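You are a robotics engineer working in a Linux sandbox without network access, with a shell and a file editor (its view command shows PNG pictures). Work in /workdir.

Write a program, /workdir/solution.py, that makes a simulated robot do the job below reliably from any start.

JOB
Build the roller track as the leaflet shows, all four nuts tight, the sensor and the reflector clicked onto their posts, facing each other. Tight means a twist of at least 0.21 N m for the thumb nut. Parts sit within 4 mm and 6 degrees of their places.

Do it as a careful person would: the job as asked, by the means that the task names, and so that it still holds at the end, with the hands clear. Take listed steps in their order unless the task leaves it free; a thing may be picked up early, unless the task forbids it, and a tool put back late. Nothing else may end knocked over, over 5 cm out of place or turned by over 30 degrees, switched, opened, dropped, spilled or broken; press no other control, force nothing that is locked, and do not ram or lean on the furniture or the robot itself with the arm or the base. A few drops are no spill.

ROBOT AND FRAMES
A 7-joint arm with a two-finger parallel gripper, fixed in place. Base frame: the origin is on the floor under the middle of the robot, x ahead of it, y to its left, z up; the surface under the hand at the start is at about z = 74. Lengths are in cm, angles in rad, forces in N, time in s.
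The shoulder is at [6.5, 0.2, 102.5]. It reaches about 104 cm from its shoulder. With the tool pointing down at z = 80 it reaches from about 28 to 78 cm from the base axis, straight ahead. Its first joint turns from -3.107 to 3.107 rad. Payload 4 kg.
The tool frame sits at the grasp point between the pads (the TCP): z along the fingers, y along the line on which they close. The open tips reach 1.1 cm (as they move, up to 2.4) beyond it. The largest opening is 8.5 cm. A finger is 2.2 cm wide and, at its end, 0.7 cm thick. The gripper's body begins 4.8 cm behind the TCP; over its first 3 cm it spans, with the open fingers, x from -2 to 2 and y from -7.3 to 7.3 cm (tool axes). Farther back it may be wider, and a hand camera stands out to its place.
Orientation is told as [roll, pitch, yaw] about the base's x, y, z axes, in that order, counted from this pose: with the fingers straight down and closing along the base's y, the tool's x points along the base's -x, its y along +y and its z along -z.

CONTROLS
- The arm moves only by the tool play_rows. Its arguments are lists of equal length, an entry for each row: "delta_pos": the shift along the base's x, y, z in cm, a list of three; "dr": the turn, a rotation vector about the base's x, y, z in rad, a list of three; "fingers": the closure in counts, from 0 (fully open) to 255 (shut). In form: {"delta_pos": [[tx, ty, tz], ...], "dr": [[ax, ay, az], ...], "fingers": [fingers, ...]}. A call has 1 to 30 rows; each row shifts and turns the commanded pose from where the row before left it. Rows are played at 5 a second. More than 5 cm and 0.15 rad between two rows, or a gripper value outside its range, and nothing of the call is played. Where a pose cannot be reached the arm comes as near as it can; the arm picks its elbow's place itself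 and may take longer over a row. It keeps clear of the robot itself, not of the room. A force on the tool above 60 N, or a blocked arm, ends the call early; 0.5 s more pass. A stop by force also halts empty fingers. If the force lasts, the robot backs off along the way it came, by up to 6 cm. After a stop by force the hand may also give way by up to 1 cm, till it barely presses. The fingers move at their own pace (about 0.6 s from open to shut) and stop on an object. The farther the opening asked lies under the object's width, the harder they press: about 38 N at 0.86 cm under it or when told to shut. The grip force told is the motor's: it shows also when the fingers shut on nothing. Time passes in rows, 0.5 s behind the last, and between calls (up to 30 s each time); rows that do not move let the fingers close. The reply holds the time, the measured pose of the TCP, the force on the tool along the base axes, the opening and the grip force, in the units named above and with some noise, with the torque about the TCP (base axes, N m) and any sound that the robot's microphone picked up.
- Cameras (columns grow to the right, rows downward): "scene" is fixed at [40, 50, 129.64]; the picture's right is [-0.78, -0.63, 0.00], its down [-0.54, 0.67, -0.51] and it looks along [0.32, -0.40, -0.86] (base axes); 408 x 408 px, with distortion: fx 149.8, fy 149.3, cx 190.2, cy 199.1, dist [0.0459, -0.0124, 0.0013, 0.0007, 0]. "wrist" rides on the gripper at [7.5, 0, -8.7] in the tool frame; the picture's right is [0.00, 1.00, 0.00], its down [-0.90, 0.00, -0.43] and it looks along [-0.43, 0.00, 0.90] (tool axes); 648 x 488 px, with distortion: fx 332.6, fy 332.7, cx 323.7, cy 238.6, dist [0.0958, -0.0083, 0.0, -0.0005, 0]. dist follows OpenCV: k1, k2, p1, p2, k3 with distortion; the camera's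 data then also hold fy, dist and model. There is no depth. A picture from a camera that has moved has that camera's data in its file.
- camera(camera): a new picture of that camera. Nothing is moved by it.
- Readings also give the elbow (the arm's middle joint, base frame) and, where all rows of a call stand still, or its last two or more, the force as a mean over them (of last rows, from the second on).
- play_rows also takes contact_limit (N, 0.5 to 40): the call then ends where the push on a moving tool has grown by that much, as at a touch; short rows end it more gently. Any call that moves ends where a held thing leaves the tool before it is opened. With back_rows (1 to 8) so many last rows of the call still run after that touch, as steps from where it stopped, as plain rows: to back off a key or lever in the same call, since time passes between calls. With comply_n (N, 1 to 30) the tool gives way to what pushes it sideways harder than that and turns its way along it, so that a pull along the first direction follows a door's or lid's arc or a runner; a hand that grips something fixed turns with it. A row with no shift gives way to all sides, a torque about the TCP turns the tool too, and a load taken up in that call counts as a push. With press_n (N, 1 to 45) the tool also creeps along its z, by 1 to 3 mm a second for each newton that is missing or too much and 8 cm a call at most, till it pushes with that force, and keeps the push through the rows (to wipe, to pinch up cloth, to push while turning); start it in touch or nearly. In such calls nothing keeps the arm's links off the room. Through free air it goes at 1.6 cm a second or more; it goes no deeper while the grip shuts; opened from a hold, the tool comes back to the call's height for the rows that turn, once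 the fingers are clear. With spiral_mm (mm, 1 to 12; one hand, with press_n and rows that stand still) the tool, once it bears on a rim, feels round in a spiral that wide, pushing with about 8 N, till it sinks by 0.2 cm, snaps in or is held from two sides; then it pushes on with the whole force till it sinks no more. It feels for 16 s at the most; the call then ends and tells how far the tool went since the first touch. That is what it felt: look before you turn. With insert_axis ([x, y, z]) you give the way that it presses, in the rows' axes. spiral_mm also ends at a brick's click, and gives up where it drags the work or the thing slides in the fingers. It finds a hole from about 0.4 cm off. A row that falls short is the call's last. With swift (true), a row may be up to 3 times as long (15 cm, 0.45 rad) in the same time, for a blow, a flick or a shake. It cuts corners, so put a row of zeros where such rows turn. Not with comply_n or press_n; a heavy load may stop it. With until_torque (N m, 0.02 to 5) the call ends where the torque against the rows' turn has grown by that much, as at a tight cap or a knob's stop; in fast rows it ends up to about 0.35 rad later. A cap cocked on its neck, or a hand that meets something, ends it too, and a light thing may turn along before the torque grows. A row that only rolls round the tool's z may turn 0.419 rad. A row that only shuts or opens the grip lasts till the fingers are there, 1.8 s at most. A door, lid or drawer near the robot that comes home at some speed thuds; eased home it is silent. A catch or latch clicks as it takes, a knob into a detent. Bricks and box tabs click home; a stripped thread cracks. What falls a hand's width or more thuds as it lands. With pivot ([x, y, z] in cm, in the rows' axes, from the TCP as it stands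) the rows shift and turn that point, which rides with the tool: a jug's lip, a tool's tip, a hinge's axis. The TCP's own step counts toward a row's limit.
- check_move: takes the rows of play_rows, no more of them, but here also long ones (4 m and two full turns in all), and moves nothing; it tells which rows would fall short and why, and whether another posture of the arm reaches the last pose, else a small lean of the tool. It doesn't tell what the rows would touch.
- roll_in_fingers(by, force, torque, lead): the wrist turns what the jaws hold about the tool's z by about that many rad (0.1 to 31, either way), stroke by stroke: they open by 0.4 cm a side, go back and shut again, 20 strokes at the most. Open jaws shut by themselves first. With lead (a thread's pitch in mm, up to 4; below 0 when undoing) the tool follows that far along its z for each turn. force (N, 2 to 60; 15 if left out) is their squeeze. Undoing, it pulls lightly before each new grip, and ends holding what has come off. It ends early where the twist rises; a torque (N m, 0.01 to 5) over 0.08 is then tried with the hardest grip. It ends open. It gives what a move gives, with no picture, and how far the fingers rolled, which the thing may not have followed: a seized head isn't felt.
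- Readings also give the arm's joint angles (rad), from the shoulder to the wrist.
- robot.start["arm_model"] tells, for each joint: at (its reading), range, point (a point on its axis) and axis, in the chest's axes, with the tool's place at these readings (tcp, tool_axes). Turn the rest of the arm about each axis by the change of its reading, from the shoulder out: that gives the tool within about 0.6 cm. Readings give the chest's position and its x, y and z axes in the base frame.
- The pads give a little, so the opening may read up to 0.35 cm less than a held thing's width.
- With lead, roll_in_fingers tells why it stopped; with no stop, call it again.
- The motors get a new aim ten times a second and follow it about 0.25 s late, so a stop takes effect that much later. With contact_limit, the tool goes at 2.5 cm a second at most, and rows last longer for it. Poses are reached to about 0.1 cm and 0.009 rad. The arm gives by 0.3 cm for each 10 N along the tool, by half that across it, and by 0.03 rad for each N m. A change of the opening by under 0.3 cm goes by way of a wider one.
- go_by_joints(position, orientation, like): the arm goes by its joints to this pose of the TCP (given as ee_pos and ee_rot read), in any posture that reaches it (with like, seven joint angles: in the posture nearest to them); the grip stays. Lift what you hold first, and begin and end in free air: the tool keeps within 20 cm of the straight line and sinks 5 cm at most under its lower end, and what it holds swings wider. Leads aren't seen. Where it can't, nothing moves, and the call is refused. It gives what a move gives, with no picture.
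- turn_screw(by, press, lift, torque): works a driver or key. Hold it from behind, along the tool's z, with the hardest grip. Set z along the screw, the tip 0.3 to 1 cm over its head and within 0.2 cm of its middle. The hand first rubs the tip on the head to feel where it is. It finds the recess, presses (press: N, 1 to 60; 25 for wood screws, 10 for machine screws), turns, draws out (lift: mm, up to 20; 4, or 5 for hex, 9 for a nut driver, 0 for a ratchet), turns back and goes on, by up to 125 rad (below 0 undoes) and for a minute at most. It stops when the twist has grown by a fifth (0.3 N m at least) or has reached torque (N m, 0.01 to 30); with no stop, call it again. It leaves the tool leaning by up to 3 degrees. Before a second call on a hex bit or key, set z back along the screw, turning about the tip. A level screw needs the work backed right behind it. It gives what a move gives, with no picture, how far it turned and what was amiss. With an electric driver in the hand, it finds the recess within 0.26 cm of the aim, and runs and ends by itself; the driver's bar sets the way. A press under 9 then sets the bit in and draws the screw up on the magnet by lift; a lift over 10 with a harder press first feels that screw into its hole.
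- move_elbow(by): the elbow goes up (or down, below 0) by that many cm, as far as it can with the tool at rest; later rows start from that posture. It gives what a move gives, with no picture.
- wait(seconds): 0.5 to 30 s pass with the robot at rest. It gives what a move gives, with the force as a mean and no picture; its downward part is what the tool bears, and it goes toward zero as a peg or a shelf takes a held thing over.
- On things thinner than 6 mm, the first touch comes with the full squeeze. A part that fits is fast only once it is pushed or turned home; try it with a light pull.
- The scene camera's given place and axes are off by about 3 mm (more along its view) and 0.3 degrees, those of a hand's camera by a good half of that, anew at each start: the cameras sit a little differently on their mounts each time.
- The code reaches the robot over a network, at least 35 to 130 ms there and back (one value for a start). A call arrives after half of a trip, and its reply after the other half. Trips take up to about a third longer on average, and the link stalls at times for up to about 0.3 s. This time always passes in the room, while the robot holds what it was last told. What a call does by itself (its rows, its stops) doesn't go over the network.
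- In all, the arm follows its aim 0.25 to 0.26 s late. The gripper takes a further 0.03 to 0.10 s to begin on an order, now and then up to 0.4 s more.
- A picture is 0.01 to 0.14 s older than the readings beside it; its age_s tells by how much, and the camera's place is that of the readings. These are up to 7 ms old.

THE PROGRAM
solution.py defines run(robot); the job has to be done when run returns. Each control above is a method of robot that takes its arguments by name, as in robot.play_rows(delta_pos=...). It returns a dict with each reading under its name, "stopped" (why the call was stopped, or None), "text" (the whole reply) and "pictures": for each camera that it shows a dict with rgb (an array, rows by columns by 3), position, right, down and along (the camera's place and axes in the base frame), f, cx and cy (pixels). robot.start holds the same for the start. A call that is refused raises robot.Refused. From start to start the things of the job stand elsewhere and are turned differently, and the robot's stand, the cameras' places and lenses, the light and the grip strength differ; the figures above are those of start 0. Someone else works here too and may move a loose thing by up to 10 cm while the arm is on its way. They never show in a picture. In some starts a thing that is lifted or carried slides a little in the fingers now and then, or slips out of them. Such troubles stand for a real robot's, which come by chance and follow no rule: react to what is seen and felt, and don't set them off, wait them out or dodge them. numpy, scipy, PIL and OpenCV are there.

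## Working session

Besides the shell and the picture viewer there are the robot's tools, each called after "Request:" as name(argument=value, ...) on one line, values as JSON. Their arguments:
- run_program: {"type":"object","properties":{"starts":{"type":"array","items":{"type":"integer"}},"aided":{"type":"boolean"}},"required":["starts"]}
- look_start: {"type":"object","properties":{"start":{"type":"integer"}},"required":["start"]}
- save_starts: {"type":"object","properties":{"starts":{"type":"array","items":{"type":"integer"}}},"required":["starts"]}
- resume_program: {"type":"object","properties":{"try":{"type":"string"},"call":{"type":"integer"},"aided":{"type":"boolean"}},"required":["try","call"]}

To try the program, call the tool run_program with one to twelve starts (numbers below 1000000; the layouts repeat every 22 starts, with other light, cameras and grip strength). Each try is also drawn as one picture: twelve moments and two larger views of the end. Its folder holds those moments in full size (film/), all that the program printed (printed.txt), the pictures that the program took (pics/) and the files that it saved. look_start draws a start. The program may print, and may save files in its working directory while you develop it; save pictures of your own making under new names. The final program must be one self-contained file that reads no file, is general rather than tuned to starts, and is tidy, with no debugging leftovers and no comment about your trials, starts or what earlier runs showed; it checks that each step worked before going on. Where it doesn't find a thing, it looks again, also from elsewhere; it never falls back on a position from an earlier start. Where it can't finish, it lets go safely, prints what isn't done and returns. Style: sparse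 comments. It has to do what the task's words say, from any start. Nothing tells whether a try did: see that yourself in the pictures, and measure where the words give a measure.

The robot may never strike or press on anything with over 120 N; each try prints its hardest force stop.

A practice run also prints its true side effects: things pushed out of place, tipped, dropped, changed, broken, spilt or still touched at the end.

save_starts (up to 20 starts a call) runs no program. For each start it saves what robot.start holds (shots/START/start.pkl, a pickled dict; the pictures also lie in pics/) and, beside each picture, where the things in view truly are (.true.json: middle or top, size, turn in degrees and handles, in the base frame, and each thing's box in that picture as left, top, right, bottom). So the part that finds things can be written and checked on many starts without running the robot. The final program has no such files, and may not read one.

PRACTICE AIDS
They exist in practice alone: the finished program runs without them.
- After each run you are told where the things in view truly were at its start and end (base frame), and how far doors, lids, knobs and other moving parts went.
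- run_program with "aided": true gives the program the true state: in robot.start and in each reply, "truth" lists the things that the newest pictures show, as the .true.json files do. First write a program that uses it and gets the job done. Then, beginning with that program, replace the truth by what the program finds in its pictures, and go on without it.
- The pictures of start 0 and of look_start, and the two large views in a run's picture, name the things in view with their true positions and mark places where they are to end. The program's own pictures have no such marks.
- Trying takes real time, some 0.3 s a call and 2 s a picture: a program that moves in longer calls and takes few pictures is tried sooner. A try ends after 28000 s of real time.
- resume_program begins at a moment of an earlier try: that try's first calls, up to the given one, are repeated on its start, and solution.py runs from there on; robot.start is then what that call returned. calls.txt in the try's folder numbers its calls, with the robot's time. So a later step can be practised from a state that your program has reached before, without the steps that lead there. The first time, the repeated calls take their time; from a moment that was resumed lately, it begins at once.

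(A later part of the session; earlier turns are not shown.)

```bash
cd /workdir && ls && wc -l src/*.py && cat src/b_parts.py
```

```text
pics
runs
shots
solution.py
src
start0
tools
view
  184 src/a_geometry.py
   88 src/b_parts.py
  347 src/c_vision.py
  187 src/d_arm.py
  188 src/e_planner.py
  308 src/f_bench.py
  193 src/g_job.py
 1495 total
# ---------------------------------------------------------------- the kit

# Sizes are a little under true where edges are rounded.
# Frame axes: x towards the end stop, y towards the yellow post, z up from the bench.
SLOTS = -13.9 + 5.0 * np.arange(6)
BRAKE_SLOT = 4
STOP_SLOT = 14.4
STUDS = (-11.4, 8.6)
POST_X, POST_Y, POST_TOP = 0.6, 12.4, 6.78
BAR_Y, BAR_TOP, STUD_TOP = 9.0, 5.35, 8.9


def frame_shape():
    solids = []
    cuts = np.r_[-16.4, np.add.outer(SLOTS, (-0.55, 0.55)).ravel(), STOP_SLOT - 0.5, STOP_SLOT + 0.5, 16.4]
    for side, colour in ((1, YELLOW), (-1, RED)):
        y = side * BAR_Y
        solids.append(Solid(BLUE, (0, y, 2.17), (32.8, 2.6, 4.34)))
        solids += [Solid(BLUE, ((a + b) / 2, y, BAR_TOP - 0.6), (b - a, 2.6, 1.2)) for a, b in cuts.reshape(-1, 2)]
        solids += [Solid(PALE, (x, y, 7), (0.58, 0.58, 3.7), 2) for x in STUDS]
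        solids.append(Solid(colour, (POST_X, side * POST_Y, POST_TOP - 2.1), (1.6, 1.6, 4.2)))
        solids.append(Solid(PALE, (POST_X, side * POST_Y, 7.2), (0.8, 0.8, 1.2)))
        solids.append(Solid(PALE, (side * 12 - 1.4, 0, 1.07), (3, 15.6, 2.14)))
    guesses = [turn(z=yaw) @ shift(x) for yaw in (0, pi) for x in both_ways(2.5, 5, 7.5)]
    return Shape('frame', solids, 0, guesses=guesses)


def roller_shape(name, colour):
    solids = [Solid(colour, (0, 0, 0), (15, 2.5, 2.5), 0), Solid(PALE, (0, 0, 0), (18.2, 0.8, 0.8), 0)]
    guesses = [shift(z=-0.55)] + [shift(z=0.6) @ turn(y=lean) for lean in both_ways(0.12)]  # on the bench or the rack
    return Shape(name, solids, 1.8, (0.8, 0.5, 0.03, 0, 0, 0.04), guesses)


FRAME = frame_shape()
STEEL = roller_shape('steel roller', PALE)
BRAKE = roller_shape('brake roller', DARK)
ROLLERS = (STEEL, BRAKE)
QUARTER_TURNS = [turn(z=k * pi / 2) for k in range(4)]
SIDE_FALLS = (turn(x=pi / 2), turn(y=pi / 2), turn(y=-pi / 2), turn(x=pi))
SOCKET = Solid(DARK, (0, 0, -2.08), (0.9, 0.9, 0.02), mark=True)
STOP = Shape('end stop', [Solid(YELLOW, (0, 0, 0), (14.94, 1.74, 5.44)),
                          Solid(YELLOW, (0, 0, -1.55), (18.4, 0.6, 2.4))], 2.75, (1.2, 0.7, 0.03, 0, 0, 0.04))
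RAIL = Shape('guide rail', [Solid(PALE, (0, 0, 0), (29, 2.4, 2.2)),
                            Solid(DARK, (-10, 0, 0), (0.8, 0.8, 2.2), 2, mark=True),
                            Solid(DARK, (10, 0, 0), (0.8, 0.8, 2.2), 2, mark=True)], 1.1)
NUT = Shape('thumb nut', [Solid(DARK, (0, 0, 0.17), (2.68, 2.68, 1.1), 2),
                          Solid(DARK, (0, 0, -0.6), (1.8, 1.8, 0.55), 2),
                          Solid(YELLOW, (0, 0, 0.78), (1.6, 1.6, 0.18), 2),
                          Solid(DARK, (0, 0, 0), (0.65, 0.65, 1.74), 2, mark=True)],
            0.87, (0.5, 0.5, 0.03, 0, 0, 0), symmetry=24, falls=(turn(x=pi / 2), turn(x=pi)))
SENSOR = Shape('light sensor', [Solid(YELLOW, (0, 0, 0), (2.96, 2.15, 4.15)),
                                Solid(PALE, (0, 1.4, 0.9), (0.7, 0.8, 0.7), 1),
                                Solid(DARK, (0, -1.1, 0.6), (2.3, 0.02, 2.3), mark=True),
                                Solid(GREEN, (0.7, 0.15, 2.12), (0.4, 0.4, 0.1), 2, mark=True), SOCKET],
               2.1, (0.5, 0.5, 0.03, 0, 0, 0.25), QUARTER_TURNS, symmetry=1, falls=(*SIDE_FALLS, turn(x=-1.26)))
REFLECTOR = Shape('reflector', [Solid(RED, (0, 0, 0), (3.53, 1.73, 4.14)),
                                Solid(PALE, (0, 0.9, 0.5), (3.15, 0.02, 2.6), mark=True), SOCKET],
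                  2.1, (0.5, 0.5, 0.03, 0, 0, 0.25), QUARTER_TURNS, symmetry=1, falls=(*SIDE_FALLS, turn(x=-pi / 2)))
OPTICS = (SENSOR, REFLECTOR)
SMALL_PARTS = (NUT, *OPTICS)
LEAFLET = Shape('leaflet', [Solid(PALE, (0, 0.2, 14.85), (42, 0.4, 29.7))], 0.5, (2, 1, 1, 0, 0.04, 0.07))
STAND_STEPS = list(itertools.pairwise(np.r_[0, 0.5, 1, np.arange(1.5, 15.1, 1.5)]))
STAND = Shape('leaflet stand', [Solid(PALE, (0, 0, 0), (42, 19, 0.5))]
              + [Solid(DARK, (0, (a + b) / 2 - 9.5, 0.35 * a + 0.52 * b), (42, b - a, 0.7 * a + 1.04 * b))
                 for a, b in STAND_STEPS], 0.5)
RACK = Shape('roller rack', [Solid(YELLOW, (x, 0, 1.3), (1.4, 31.6, 2.6)) for x in (-5, 5)], 0)
RACK_SEATS = 5.5 * (np.arange(6) - 2.5)
SNAG = Shape('something felt', [Solid(DARK, (0, 0, 0), (1.4, 1.4, 0.2))], 0)
LEAFLET_LEAN = -pi / 6
GOOD_FIT, POOR_FIT, NO_FIT = 0.36, 0.22, 0.15
TIGHT, PITCH = 0.21, 1.0  # N m, mm
TALLEST_PART = 5.5
RELEASE = 0.8  # how far the fingers open to let go

# pose: in frame axes; entry: how far over its place the part first meets the frame.
Place = namedtuple('Place', 'name shape pose entry')
ACROSS = turn(z=pi / 2)
PLACES = (
    [Place(f'roller {k + 1}', BRAKE if k == BRAKE_SLOT else STEEL, shift(x, 0, 4.75) @ ACROSS, 1.85)
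     for k, x in enumerate(SLOTS)]
    + [Place('end stop', STOP, shift(STOP_SLOT, 0, 5.7) @ ACROSS, 2.4)]
    + [Place(f'rail {k + 1}', RAIL, shift(np.mean(STUDS), y, 6.45), 3.55) for k, y in enumerate((BAR_Y, -BAR_Y))]
    + [Place(f'nut {k + 1}', NUT, shift(x, y, 8.42), 1.35)
       for k, (y, x) in enumerate(itertools.product((BAR_Y, -BAR_Y), STUDS))]
    + [Place('reflector', REFLECTOR, shift(POST_X, -POST_Y, 8.9), 1.0),
       Place('sensor', SENSOR, shift(POST_X, POST_Y, 8.9), 1.0)])
```

```bash
cd /workdir && cat src/g_job.py
```

```text
# ---------------------------------------------------------------- the job

class Job(Bench):
    def frame_pull(self):
        """The shift that brings the frame's far side into easy reach, as far as there is room, or None."""
        pose = self.frame.pose
        lack = 2 - spare_reach(np.array([pose @ shift(0, y, 13) @ DOWN for y in (BAR_Y, -BAR_Y)])).min()
        inward = turn(z=polar(pose)[0])[:3, :3] @ -X
        relief = Relief(self.loose + self.rack, self.table.height)
        for way in np.arange(min(lack + 0.5, 4.2), 1.5, -0.5):
            if relief.clearance(apply(pose, FRAME.edges[:, :3] * (1, 1, 0)) + way * inward, 1.2) > 0:
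                return shift(*way * inward)
        return None

    def draw_frame_near(self):
        arm, pull, width = self.arm, self.frame_pull(), 2.6
        if pull is None:
            return
        grips = np.array([self.frame.pose @ shift(-2.5, y, BAR_TOP - 1.5 + finger_reach(width)) @ turn(z=yaw) @ DOWN
                          for y in (BAR_Y, -BAR_Y) for yaw in (0, pi)])
        grip = grips[np.argmin(strain(grips) - spare_reach(grips) / 4)]
        self.travel(shift(z=5) @ grip, width + 1.2)
        if not arm.feel(grip):
            arm.open_to(0)
            aim = pull @ arm.tool
            if abs(arm.width - width) < 0.4 and not arm.feel(aim, 35):
                arm.move(shift(*(arm.tool - aim)[:3, 3]) @ arm.tool)  # takes back what the loaded arm lags behind
            arm.open_to(width + 1.2)
        arm.rise(5, 1)
        self.find_frame()

    def align(self, place, pose):
        """Holds the part just over its entry, measuring it and the frame in one picture. Returns its pose when home."""
        self.travel(self.holding_at(self.frame.pose @ pose, place.entry + 1.8))
        picture = self.gauge()
        others = self.others()[1:] + [Thing(place.shape, picture.tool @ self.held.pose)]
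        frame = fit(FRAME, self.frame.pose, [picture], (0.1, 0.1, 0, 0, 0, 0.003), others)
        if frame.quality < NO_FIT:
            self.frame_in_doubt = True
            raise Mishap('the frame is not where it was')
        home = (frame if frame.quality > POOR_FIT else self.frame).pose @ pose
        self.hover(place, home)
        return home

    def hover(self, place, home):
        ends = np.outer((-0.7, 0.7), X) * place.shape.corners[:, 0].max()
        self.arm.settle(self.holding_at(home, place.entry + 0.6), apply(self.held.pose, ends))
        self.check_hold()

    def gap(self, home):
        return apply(self.arm.tool, self.held.place)[2] - home[2, 3]

    def lower(self, home, gap, force=4):
        touched = self.arm.feel(self.holding_at(home, gap), force)
        self.check_hold()
        return touched

    def search(self, force):
        """Feels round in a spiral until the part sinks, then pushes it down. An arm at full stretch only pushes."""
        spiral = {'spiral_mm': 3} if spare_reach(self.arm.tool[None])[0] > 0.6 else {}
        self.arm.play([self.arm.tool], press_n=force, insert_axis=[0, 0, -1], **spiral)
        self.check_hold()

    def lay_in(self, place, home):
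        """Lowers the part into its seat. Where it catches, tries a little along its length, then in a spiral."""
        touched = self.lower(home, -0.7)
        for along in () if place.shape is RAIL else (0.25, -0.25, 0):
            if self.gap(home) > place.entry - 0.55:
                self.hover(place, home @ shift(along))
                touched = self.lower(home @ shift(along), -0.7)
        for _ in range(2):
            if self.gap(home) > 0.5:
                self.search(9)
        return touched and self.gap(home) < 0.5

    def click_on(self, place, home):
        """Presses the part onto its post. One that tips in the fingers is let settle there, and pressed again."""
        arm = self.arm
        arm.sounds = ''
        self.lower(home, 0.3)
        self.search(20)
        if not arm.has_clicked() and self.gap(home) < 0.4:
            arm.open_to(self.grasp.width + RELEASE)
            arm.open_to(0)
            self.held = Thing(place.shape, inv(arm.tool) @ home)
            self.lower(home, -1, 20)
        return arm.has_clicked()

    def start_nut(self, place, home):
        self.lower(home, 0.4, 3)
        self.search(6)
        return 0.25 < self.gap(home) < 1.1

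    def screw_down(self, place, home):
        """Rolls the nut down until, twice more, it stands still under clearly more than the twist asked for."""
        arm, grip, gap = self.arm, self.held.place * Z, self.gap(home)
        rolled = stops = 0
        self.release()
        for _ in range(16):
            arm.wind_to(1.2)
            nut = home[:3, 3] + max(gap - rolled / (2 * pi) * PITCH / 10, 0) * Z
            arm.settle(shift(*nut - apply(arm.tool, grip)) @ arm.tool, tolerance=0.1)
            angle, torque = 15 if rolled < 35 else 4, TIGHT * (1.45 if rolled < 50 else 1.2)
            reply = arm.note(self.robot.roll_in_fingers(by=angle, force=15, torque=torque, lead=PITCH))
            stroke, why = reply.get('fingers rolled', 0), reply['stopped'] or ''
            if 'nothing' in why:
                raise Mishap('the nut has come off its stud')
            rolled += stroke
            stops = stops + 1 if 'twist' in why and stroke < 0.5 else 0
            if stops >= 2 and rolled > 25:
                return arm.wind_to(0)
        raise Impasse(f'{place.name} does not get tight')

    def seen_at(self, place, pictures):
        home = self.frame.pose @ place.pose
        others = [other for other in self.others() if norm(other.place - home[:3, 3]) > 0.1]
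        found = fit(place.shape, home, pictures, (0.15, 0.1, 0.1, 0, 0.01, 0.01), others)
        if place.shape in OPTICS and sum(facing(found, picture) for picture in pictures) < 0:
            return False
        return found.quality > POOR_FIT

    def mount(self, place):
        seat = {NUT: self.start_nut, SENSOR: self.click_on, REFLECTOR: self.click_on}.get(place.shape, self.lay_in)
        pose = self.fetch(place)
        for _ in range(4):
            home = self.align(place, pose)
            if seat(place, home):
                break
        else:
            raise Mishap('it does not go into its place')
        if place.shape is NUT:
            self.screw_down(place, home)
        self.let_go()
        picture = self.look_from(self.arm.tool @ shift(z=-8))
        self.check_frame(picture)
        if not (self.seen_at(place, [picture]) or self.seen_at(place, self.measure_frame())):
            raise Mishap('it is not seen in its place')
        self.built.append(place)

    def make_safe(self):
        """Lays down what the hand holds, and lifts the hand clear."""
        self.arm.rise(4, 1)
        self.check_hold()
        if self.held:
            self.put_down(self.home.pose)

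    def complete(self, place):
        for attempt in range(8):
            try:
                if attempt:
                    self.make_safe()
                if self.frame_in_doubt or attempt % 3 == 2:
                    self.measure_frame()
                if not any(thing.shape is place.shape for thing in self.loose):
                    self.survey()
                return self.mount(place)
            except (Mishap, self.robot.Refused) as mishap:
                print(f'{place.name}: {mishap}')
                self.table.upset |= {place.shape} & set(SMALL_PARTS)
        raise Impasse(f'gave up on {place.name}')

    def review(self):
        """Looks the whole track over, and strikes off what is not in its place."""
        pictures = self.measure_frame()
        self.built = [place for place in self.built if self.seen_at(place, pictures)]

    def build(self):
        self.arm.take_posture()
        self.find_frame()
        self.survey()
        self.draw_frame_near()
        for _ in range(2):
            for place in PLACES:
                if place not in self.built:
                    self.complete(place)
            self.review()
            if len(self.built) == len(PLACES):
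                return


def run(robot):
    job = Job(robot)
    try:
        job.build()
    except (Impasse, Mishap, robot.Refused) as trouble:
        print(trouble)
    for _ in range(3):
        with contextlib.suppress(Mishap, robot.Refused):
            job.make_safe()
            break
    missing = [place.name for place in PLACES if place not in job.built]
    print('Not done: ' + ', '.join(missing) if missing else 'The roller track is built.')
```

```bash
cd /workdir && cat src/f_bench.py src/e_planner.py
```

```text
# ---------------------------------------------------------------- finding and moving things

class Bench:
    """What is known of the things on the bench, and the ways to look at them and to move them."""

    def __init__(self, robot):
        self.robot, self.arm = robot, Arm(robot)
        self.lens = Lens(inv(self.arm.tool) @ camera_pose(robot.start['pictures']['wrist']))
        self.table = Tabletop(74.0)
        self.frame, self.frame_in_doubt, self.built = None, False, []
        self.stand, self.rack, self.loose, self.snags = [], [], [], []
        self.held = self.grasp = self.home = None
        self.survey_variants = itertools.cycle(((0, 0), (0.25, 4), (-0.25, 8)))

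    def fixed(self):
        if self.frame is None:
            return []
        return [self.frame] + self.stand + [Thing(place.shape, self.frame.pose @ place.pose) for place in self.built]

    def others(self, thing=None):
        return self.fixed() + [other for other in self.loose if other is not thing]

    def relief(self, without=None):
        return Relief(self.others(without) + self.rack + self.snags, self.table.height)

    def look(self):
        return Picture(self.robot.camera(camera='wrist')['pictures']['wrist'], self.lens, self.arm.width)

    def travel(self, goal, opening=None):
        arm = self.arm
        points = list(hand_points(round(max(arm.width, opening or 0), 1)))
        if self.held:
            points.append(apply(self.held.pose, self.held.shape.edges[::5, :3]))
        if opening:
            arm.fingers = finger_counts(opening)
        for _ in range(2):
            way = route(arm.tool, goal, np.vstack(points), self.relief())
            stopped = arm.follow(way)
            self.check_hold()
            if stopped:
                raise Mishap(f'the arm was stopped on its way: {stopped}')
            if arm.has_reached(way[-1]):
                return arm.mind_elbow()
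            arm.rise(15)
            arm.take_posture()
        raise Mishap('the arm falls short of its goal')

    def look_from(self, pose):
        self.travel(pose, 8.5)
        return self.look()

    # -- the scene as a whole

    def look_round(self, pose, height, aside):
        """Four pictures of the spot from all sides."""
        azimuth, radius = polar(pose)[:2]
        return [self.look_from(from_polar(azimuth, radius, self.table.height + height, spin=spin) @ shift(aside))
                for spin in (-2.3, -0.8, 0.8, 2.3)]

    def frame_views(self):
        return self.look_round(self.frame.pose, 23.5, 2)

    def fit_frame(self, pictures, way, **options):
        return fit(FRAME, self.frame.pose, pictures, (way, way, 0, 0, 0, way / 30), self.others()[1:], **options)

    def find_frame(self):
        """Finds the frame; the first time, also learns from it how the camera sits on the hand."""
        former = self.frame
        for height, azimuths in ((112, (0.5, 0, -0.5)), (112, (-0.9, -1.5)), (112, (0.9, 1.5)),
                                 (104, (1.2, 0.7, 0.25)), (104, (-0.25, -0.7, -1.2))):
            pictures = [self.look_from(from_polar(azimuth, 56, height, 0, -0.38)) for azimuth in azimuths]
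            centre = from_polar(np.mean(azimuths), 56, height)[:3, 3]
            for found in detect(FRAME, 1, pictures, [], self.table, centre, 60):
                self.frame = Thing(FRAME, shift(z=self.table.height - found.place[2]) @ found.pose)
                error = (former is None) * np.array([0.15, 0.15, 0.15, 0.003, 0.003, 0.003])
                self.frame = self.fit_frame(pictures + self.frame_views(), 0.3, mount_spread=error)
                if self.frame.quality > 0.45:
                    self.lens.margin = 7
                    return
                self.frame = former
                if former is None:
                    self.lens.mount = np.eye(4)
        raise Mishap('the frame was not found')

    def measure_frame(self):
        """Measures the frame anew, and searches for it if it has gone. Returns the pictures."""
        pictures = self.frame_views()
        found = self.fit_frame(pictures, 0.5)
        if found.quality > NO_FIT:
            self.frame = found
        else:
            self.find_frame()
            pictures = self.frame_views()
        self.frame_in_doubt = False
        return pictures

    def check_frame(self, picture):
        still, moved = self.fit_frame([picture], 0.05), self.fit_frame([picture], 0.5)
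        if moved.quality > still.quality + 0.08 and norm(moved.pose - still.pose) > 0.2:
            self.measure_frame()

    def survey(self):
        """Looks over the whole bench and finds all parts that are not built in yet."""
        aside, lower = next(self.survey_variants)
        azimuth, asides = polar(self.frame.pose)[0] + aside, np.array((0.9, 0.3, -0.3, -0.9))
        views = [from_polar(azimuth + aside, 48, 110 - lower) for aside in asides]
        views += [from_polar(azimuth - aside, 65, 113 - lower, 0, -0.44) for aside in asides]
        self.take_stock([self.look_from(view) for view in views])

    def take_stock(self, pictures):
        table, centre, self.loose = self.table, self.frame.place, []
        self.stand = self.stand or detect_stand(pictures, self.fixed(), table, centre)
        table.trace(pictures, self.fixed())
        for shape in (RAIL, STOP, STEEL, BRAKE, SENSOR, REFLECTOR, NUT):
            count = sum(place.shape is shape and place not in self.built for place in PLACES)
            if count:
                self.loose += detect(shape, count, pictures, self.others(), table, centre, 70)
        self.rack = self.rack or detect_rack(pictures, self.others(), table)
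        table.note_bare(pictures, self.others())

    # -- single things

    def replace(self, thing, found):
        self.loose = [found if other is thing else other for other in self.loose if found or other is not thing]
        return found

    def inspect(self, thing, grasp):
        """Measures the thing from close by. If it has moved, notes where to and returns None."""
        shape, others = thing.shape, self.others(thing)
        guesses = self.table.guesses(shape, thing.pose)
        if shape in self.table.upset:
            pictures = self.look_round(thing.pose, 14, 4)
            found, picture = refit(shape, guesses, pictures, others), pictures[-1]
        else:
            picture = self.look_from(thing.pose @ grasp.pick @ shift(z=-11 - 0.5 * shape.corners[:, 0].max()))
            found = refit(shape, [thing.pose] if shape in ROLLERS else guesses, [picture], others, slack=0.6)
            found = cross_check(found, picture, others, self.table)
        if found.quality < 0.45:
            pictures = [self.look_from(view_over(thing.place, aside)) for aside in (7, -7)]
            nearby = detect(shape, 1, pictures, others, self.table, thing.place, 22)
            found = max([refit(shape, guesses, pictures, others)] + nearby, key=merit)
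        if found.quality < GOOD_FIT or norm(found.place - thing.place) > 3:
            self.replace(thing, found if found.quality >= GOOD_FIT else None)
            return None
        if shape in OPTICS and not has_fallen(found.pose):
            thing = self.replace(thing, found)
            found = self.find_window(found, picture)
        return self.replace(thing, found)

    def find_window(self, thing, picture):
        """Tells the front of the sensor or reflector from its back."""
        views = np.array([thing.pose @ turn(z=yaw + aside) @ turn(y=lean) @ DOWN @ shift(z=-13)
                          for yaw in (pi / 2, -pi / 2) for aside in (0, 0.6, -0.6) for lean in (0.3, 0.1)])
        views = pulled_into_reach(views)
        for view in views[np.argsort(strain(views))]:
            side = facing(thing, picture)
            if side:
                pose = thing.pose @ turn(z=pi * (side < 0))
                return refit(thing.shape, [pose], [picture], self.others(thing), slack=0.3)
            picture = self.look_from(view)
        raise Mishap(f'the front of the {thing.shape.name} cannot be seen')

    def pick(self, thing, grasp):
        arm, shape = self.arm, thing.shape
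        tips = apply(thing.pose @ grasp.pick, tip_corners(grasp.opening))
        over = shift(z=apply(thing.pose, shape.corners)[:, 2].max() + 1.0 - tips[:, 2].min())
        self.travel(over @ thing.pose @ grasp.pick, grasp.opening)
        picture, others = self.look(), self.others(thing)
        found = fit(shape, thing.pose, [picture], 0.3 * shape.leeway(thing.pose), others)
        found = cross_check(found, picture, others, self.table)
        if found.quality > POOR_FIT:
            self.replace(thing, found)
        if found.quality <= POOR_FIT or norm(found.place - thing.place) > 0.8:
            raise Mishap(f'the {shape.name} is not where it was')
        thing = found
        goal = thing.pose @ grasp.pick
        arm.settle(pulled_into_reach((over @ goal)[None])[0], tolerance=0.12)
        if not arm.feel(goal, step=0.3):
            arm.settle(goal, tolerance=0.1)
        elif arm.tool[2, 3] - goal[2, 3] < 0.5:
            arm.open_to(grasp.width + 0.3)
            arm.feel(goal)
        else:
            self.note_snag(grasp.opening)
            raise Mishap(f'something is in the way of the fingers at the {shape.name}')
        arm.open_to(0)
        if not -0.45 < arm.width - grasp.width < 0.7:
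            if arm.width > grasp.width:
                self.note_snag(arm.width, 0.5)
            arm.open_to(grasp.opening)
            raise Mishap(f'the fingers missed the {shape.name}')
        miss = (inv(arm.tool) @ goal)[:3, 3]
        self.held, self.grasp, self.home = Thing(shape, shift(miss[0], 0, miss[2]) @ inv(grasp.hold)), grasp, thing
        self.replace(thing, None)
        arm.rise(3, 1.5)
        self.check_hold()

    def note_snag(self, opening, over=0.0):
        self.snags += [Thing(SNAG, shift(*tip + over * Z)) for tip in apply(self.arm.tool, tip_corners(opening))]

    def check_hold(self):
        if self.held and self.arm.width < self.grasp.width - 1:
            shape, self.held = self.held.shape, None
            self.loose.append(self.home)
            raise Mishap(f'the {shape.name} slipped out of the fingers')

    def gauge(self):
        """Measures how the part sits in the fingers. Returns the picture."""
        picture, held = self.look(), self.held
        closing = abs(held.pose[1, :3])
        spread = np.r_[0.5 - 0.42 * closing, 0.01 + 0.06 * closing]
        found = fit(held.shape, picture.tool @ held.pose, [picture], spread)
        if found.quality > 0.3:
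            pose = inv(picture.tool) @ found.pose
            moved, sight = pose[:3, 3] - held.place, held.place - self.lens.on_tool[:3, 3]
            depth = sight * (moved @ sight) / (sight @ sight)
            if held.shape in SMALL_PARTS and norm(moved - depth) < 0.18 and norm(depth) < 0.55:
                pose[:3, 3] -= depth  # the grip tells a small part's distance better than the picture
            self.held = Thing(held.shape, pose, found.quality)
        return picture

    def holding_at(self, pose, lift=0.0):
        """The tool pose that holds the part this far over that pose."""
        pose = shift(z=lift) @ pose
        return leaned_into_reach(pose @ inv(self.held.pose), pose[:3, 3])

    def release(self):
        self.held = None
        self.arm.open_to(self.grasp.width + RELEASE)

    def let_go(self):
        self.release()
        self.arm.rise(4, 1)

    def put_down(self, pose):
        shape = self.held.shape
        self.travel(self.holding_at(pose, 2.5))
        self.gauge()
        self.arm.move(self.holding_at(pose, 1.2))
        self.arm.feel(self.holding_at(pose, -0.8), 3)
        self.loose.append(Thing(shape, pose))
        self.let_go()

    def resting_poses(self, thing, goal, stance):
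        """Free poses on the bench within easy reach, the handiest first."""
        shape, relief = thing.shape, self.relief(thing)
        bare = self.table.bare
        spots = bare[(bare[:, :2] % 2 == 0).all(axis=1) & (norm(bare - self.frame.place, axis=1) < 58)]
        radii = norm(spots[:, :2] - SHOULDER[:2], axis=1)
        turns = np.arange(-6, 6) * pi / 6 if shape is not NUT or has_fallen(stance) else [0]
        spots, turns = np.repeat(spots[(radii > 36) & (radii < 68)], len(turns), axis=0), np.array(turns)
        turns = np.resize(turns, len(spots))
        yaws = turns + np.arctan2(spots[:, 1], spots[:, 0] - SHOULDER[0]) + heading(goal[:2, 0]) - polar(goal)[0]
        poses = posed(spots, Rotation.from_rotvec(np.outer(yaws, Z)))
        half = abs(apply(stance, shape.corners)).max(axis=0) + 1.5
        outline = spread_over(poses, filled(half * [(1, 1, 0), (1, -1, 0), (-1, -1, 0), (-1, 1, 0)], 9))
        free = relief.clearance(outline, 2.0) > 0
        free[free] = KDTree(bare).query(outline[free])[0].max(axis=1) < 0.8
        order = np.argsort(norm(spots - thing.place, axis=1) + 6 * abs(turns))
        chosen = []
        for pose in poses[order[free[order]]]:
            if all(norm(pose[:3, 3] - other[:3, 3]) > 5 or pose[:3, 0] @ other[:3, 0] < 0.8 for other in chosen):
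                chosen.append(pose)
                yield pose @ shape.resting(stance)

    def plan(self, thing, goals):
        return best_mounting(thing, goals, self.relief(thing))

    def restage(self, thing, goals):
        """Lays the thing down where it can be gripped for mounting or, if it has fallen over, for standing it up."""
        shape, relief = thing.shape, self.relief(thing)
        options = grasps(thing, False, relief)
        for stance in (shift(), *shape.falls) if has_fallen(thing.pose) else [shift()]:
            for pose in itertools.islice(self.resting_poses(thing, goals[0], stance), 40 if options else 0):
                first, laid = best_transfer(options, alike(shape, pose), relief), Thing(shape, pose)
                if first and (can_stand_up(laid, relief) if has_fallen(pose) else best_mounting(laid, goals, relief)):
                    self.pick(thing, first[1])
                    return self.put_down(first[2])
        self.snags = []
        raise Mishap(f'no way was found to grip the {thing.shape.name}')

    def choose(self, shape, goals):
        """The handiest loose thing of this shape, with a grasp that fits it."""
        choices = []
        for thing in self.loose:
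            if thing.shape is shape:
                cost, grasp, _ = self.plan(thing, goals) or (None, None, None)
                if grasp is None:
                    grasp = (grasps(thing, False, self.relief(thing)) + [Grasp(20, DOWN, DOWN, 0, 0)])[0]
                    cost = 20 + grasp.cost
                choices.append((cost, thing, grasp))
        if not choices:
            raise Mishap(f'no {shape.name} is in sight')
        return min(choices, key=lambda choice: choice[0])[1:]

    def fetch(self, place):
        """Takes up a part for this place. Returns its pose there, in frame axes."""
        goals = seatings(place.shape, self.frame.pose @ place.pose)
        for _ in range(4):
            thing = self.inspect(*self.choose(place.shape, goals))
            plan = thing and self.plan(thing, goals)
            if plan:
                self.pick(thing, plan[1])
                return inv(self.frame.pose) @ plan[2]
            if thing:
                self.restage(thing, goals)
        raise Mishap(f'no {place.shape.name} could be gripped for mounting')

# ---------------------------------------------------------------- planning

Grasp = namedtuple('Grasp', 'cost pick hold width opening')
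Grasp.__doc__ = 'pick and hold: the tool in the axes of the part as it lies, and as it is set down.'


def filled(corners, count):
    """Points on all lines between these corners."""
    pairs = np.array(list(itertools.combinations(corners, 2)))
    return np.concatenate([pairs[:, 0] + s * (pairs[:, 1] - pairs[:, 0]) for s in np.linspace(0, 1, count)])


@functools.lru_cache(None)
def hand_points(opening):
    """Points on the finger ends, and on the rest of the hand with its camera, in tool axes."""
    pieces = gripper_pieces(opening)
    camera = np.array(list(itertools.product((3, 10), (-4, 4), (-7.5, -12))))
    wrist = np.array(list(itertools.product((-4.6, 4.6), (-4.6, 4.6), (-13, -31))))
    ends, rest = pieces[0:2] + pieces[4:6], pieces[2:4] + pieces[6:8] + [camera, wrist]
    return tuple(np.unique(np.concatenate([filled(p, 5) for p in part]).round(2), axis=0) for part in (ends, rest))


def tip_corners(width):
    return np.array(list(itertools.product((-1.1, 1.1), (-width / 2 - 0.7, width / 2 + 0.7), [finger_reach(width)])))


def spread_over(poses, points):
    return points @ poses[:, :3, :3].transpose(0, 2, 1) + poses[:, None, :3, 3]


class Relief:
    """The heights of the known things, as a map of the bench."""
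    CELL, SIZE = 0.2, 1200

    def __init__(self, things, bench):
        self.bench = bench
        heights = np.full((self.SIZE, self.SIZE), bench - 0.5, np.float32)
        hulls = [apply(thing.pose, solid.corners) for thing in things for solid in thing.shape.bulk]
        for corners in sorted(hulls, key=lambda corners: corners[:, 2].max()):
            cv2.fillConvexPoly(heights, cv2.convexHull(self.cells(corners)), corners[:, 2].max())
        self.widened = {0: heights}

    def cells(self, points):
        return np.clip(points[..., :2] / self.CELL + (self.SIZE + 1) / 2, 0, self.SIZE - 1).astype(np.int32)

    def clearance(self, points, margin):
        """How far the lowest of the points (last but one axis) stays over the things, widened by the margin."""
        if margin not in self.widened:
            size = 2 * round(margin / self.CELL) + 1
            disc = cv2.getStructuringElement(cv2.MORPH_ELLIPSE, (size, size))
            self.widened[margin] = cv2.dilate(self.widened[0], disc)
        cells = self.cells(points)
        return (points[..., 2] - self.widened[margin][cells[..., 1], cells[..., 0]]).min(axis=-1)


def hand_cost(poses, width, opening, relief):
    """How awkward and how tight each pose is for a hand that grips or lets go there."""
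    cost = strain(poses)
    within = np.isfinite(cost)
    gap = spread_over(poses[within], tip_corners(width))[..., 2].min(axis=1) - relief.bench
    cost[within] += np.where(gap < 0.05, np.inf, 2 * ramp(gap, 0.35, 0))
    ends, rest = hand_points(round(opening, 1))
    ends = ends + (finger_reach(width) - finger_reach(opening)) * Z
    for points, over, penalties in ((ends, 0.2, (np.inf, 3, 1, 0.3)), (rest, 0.5, (np.inf, np.inf, 2, 1))):
        within = np.isfinite(cost)
        points = spread_over(poses[within], points)
        for margin, penalty in zip((0, 0.2, 0.6, 1.2), penalties):
            cost[within] += np.where(relief.clearance(points, margin) < over, penalty, 0)
    return cost


def grasp_family(shape, final):
    """Height of the grip on the part, depths of the tips past it, offsets along it, yaws, most pitch, most roll.

    A final grasp is fit to mount the part; the others only serve to lay it elsewhere.
    """
    if shape in ROLLERS:
        if final:
            return 0, (0.95, 0.7), both_ways(1, 2, 3.5), (0, pi), 0.6, 0.5
        return 0, (0.95, 0.7, 0.45, 0.25, 0, -0.3), both_ways(2, 4, 6), (0, pi), 1, 0.5
    if shape is STOP:
        return 1.7, (0.9,), both_ways(1, 2, 3.5), (0, pi), 0.5 if final else 0.8, 0 if final else 0.2
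    if shape is RAIL:
        if final:
            return 0.3, (0.6, 0.3), (2.5, 3.5, 4.5), (0, pi), 0.5, 0
        return 0.3, (0.6, 0.3), both_ways(2, 4, 6, 8), (0, pi), 0.8, 0.4
    if shape is NUT:
        depths = (0.65, 0.35, 0.1) if final else (0.65, 0.35, 0.1, -0.15)
        return 0.2, depths, (0,), np.arange(24) * pi / 12, 0.1 if final else 1, 0
    if final:
        return 0.9, (0.9,), (0,), (pi / 2, -pi / 2), 0.5, 0
    return 0.9, (0.9, 0.55, 0.25), (0,), (pi / 2, -pi / 2, 0, pi), 0.8, 0.3


def grasps(thing, final, relief):
    """The ways to pick the thing up, the best first."""
    shape = thing.shape
    height, depths, offsets, yaws, most_pitch, most_roll = grasp_family(shape, final)
    pitches = [p for p in both_ways(0.03, 0.06, 0.1, 0.15, 0.22, *np.arange(3, 11) / 10) if abs(p) <= most_pitch]
    if has_fallen(thing.pose):
        if final:
            return []
        pitches = np.arange(-31, 32) / 10
    rolls = [r for r in both_ways(0.1, 0.2, 0.3, 0.4, 0.5) if abs(r) <= most_roll]
    depth, offset, roll, pitch = np.array(list(itertools.product(depths, offsets, rolls, pitches))).T
    base = 4 * abs(pitch) + 0.4 * (abs(offset) - min(np.abs(offsets))) + 4 * (depths[0] - depth)
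    base += abs(roll) * (4 if shape in ROLLERS else 15)
    if shape in ROLLERS:
        base[depth * np.cos(pitch) + 1.1 * abs(np.sin(pitch)) < 0.25 + 0.4 * (depth < 0.2)] = np.inf
    own = Relief([thing], 0)
    found = {}
    for yaw in yaws:
        across = apply(turn(z=-yaw), shape.corners)[:, 1]
        width = 2.8 if shape is NUT else round(np.ptp(across), 1)
        grip = np.c_[offset, 0 * offset + (across.min() + across.max()) / 2, 0 * offset + height]
        inward = DOWN @ posed(np.outer(depth - finger_reach(width), Z), Rotation.identity())
        picks, holds = (turn(z=yaw) @ posed(grip, Rotation.from_euler('XY', np.c_[angle, pitch])) @ inward
                        for angle in (roll, 0 * roll))
        poses = thing.pose @ picks
        lowest = spread_over(poses, tip_corners(width))[..., 2].min(axis=1)
        rough = np.where(lowest > relief.bench + 0.05, base + strain(poses), np.inf)
        order = np.argsort(rough)[:min(np.isfinite(rough).sum(), 400)]
        order = order[own.clearance(spread_over(poses[order], hand_points(width)[1]), 0) > 0.2]
        for slack, penalty in ((1.5, 0), (0.9, 0.8)) + (() if final else ((0.45, 4),)):
            cost = base[order] + penalty + hand_cost(poses[order], width, width + slack, relief)
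            for price, k in zip(cost, order):
                kind = round(4 * yaw * shape.symmetry / (2 * pi)) % 4, depth[k], offset[k], pitch[k]
                if price < (found[kind].cost if kind in found else np.inf):
                    found[kind] = Grasp(price, picks[k], holds[k], width, width + slack)
    return sorted(found.values(), key=lambda grasp: grasp.cost)[:200]


def alike(shape, goal):
    """The poses in which a part sits just as it does in this one."""
    return [goal @ turn(z=2 * pi * k / shape.symmetry) for k in range(shape.symmetry)]


def seatings(shape, goal):
    """The poses in which a part can be mounted; a rail has the play to go on a little tilted."""
    tilts = both_ways(0.035, 0.065) if shape is RAIL else [0]
    return [pose @ turn(x=tilt) for tilt in tilts for pose in alike(shape, goal)]


def best_transfer(options, goals, relief, reserve=0):
    """The cheapest (cost, grasp, goal) with which the hand can also let go at a goal, or None."""
    found = []
    for width in {grasp.width for grasp in options}:
        some = [grasp for grasp in options if grasp.width == width]
        holds, base = np.array([grasp.hold for grasp in some]), np.array([grasp.cost for grasp in some])
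        for goal in goals:
            cost = base + hand_cost(goal @ holds, width, width + RELEASE, relief)
            cost += 0 if has_fallen(goal) else 200 * abs(goal[2, 1])
            spare = spare_reach(goal @ holds)
            cost += np.where(spare < reserve, np.inf, 10 * ramp(spare, 1.5, 0))
            found.append((cost.min(), some[cost.argmin()], goal))
    return min((entry for entry in found if entry[0] < np.inf), key=lambda entry: entry[0], default=None)


def best_mounting(thing, goals, relief):
    """The same for mounting a thing. What is clicked on may tip in the fingers, which takes some reach to right."""
    return best_transfer(grasps(thing, True, relief), goals, relief, 2.5 if thing.shape in OPTICS else 0)


def can_stand_up(thing, relief):
    foot = shift(*thing.place[:2], relief.bench + thing.shape.rest)
    return best_transfer(grasps(thing, False, relief), [foot @ turn(z=k * pi / 6) for k in range(12)], relief)


def route(start, goal, points, relief):
    """Poses that lead these points (tool axes) from start to goal, no higher than the things on the way ask."""
    a, b = polar(start), polar(goal)
    count = int(max(abs(b - a) * (0.25 * max(a[1], b[1]), 0.25, 0, 9, 9, 9))) + 2
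    share = np.linspace(0, 1, count)[:, None]
    plans = []
    for pull in (0, 6, 12):
        rows = a + share * (b - a)
        rows[:, 1] -= pull * np.sin(pi * share[:, 0]) * ramp(rows[:, 1], 45, 60)
        poses = pulled_into_reach(np.array([from_polar(*row) for row in rows]))
        swept = spread_over(poses, points)
        over_loose = swept[..., 2].min(axis=1) - relief.bench - TALLEST_PART
        floor = poses[:, 2, 3] + 1.5 - np.minimum(relief.clearance(swept, 2.0), over_loose)
        plans.append((max(floor.max(), min(a[2], b[2])), pull, poses))
    cruise, _, poses = min(plans, key=lambda plan: plan[0] + 0.2 * plan[1])
    poses[:, 2, 3] = np.maximum(np.linspace(a[2], b[2], count), cruise)
    legs = line(start, poses[0], 4), poses, poses[[-1, -1]], line(poses[-1], goal, 4)
    return pulled_into_reach(np.concatenate(legs))
```

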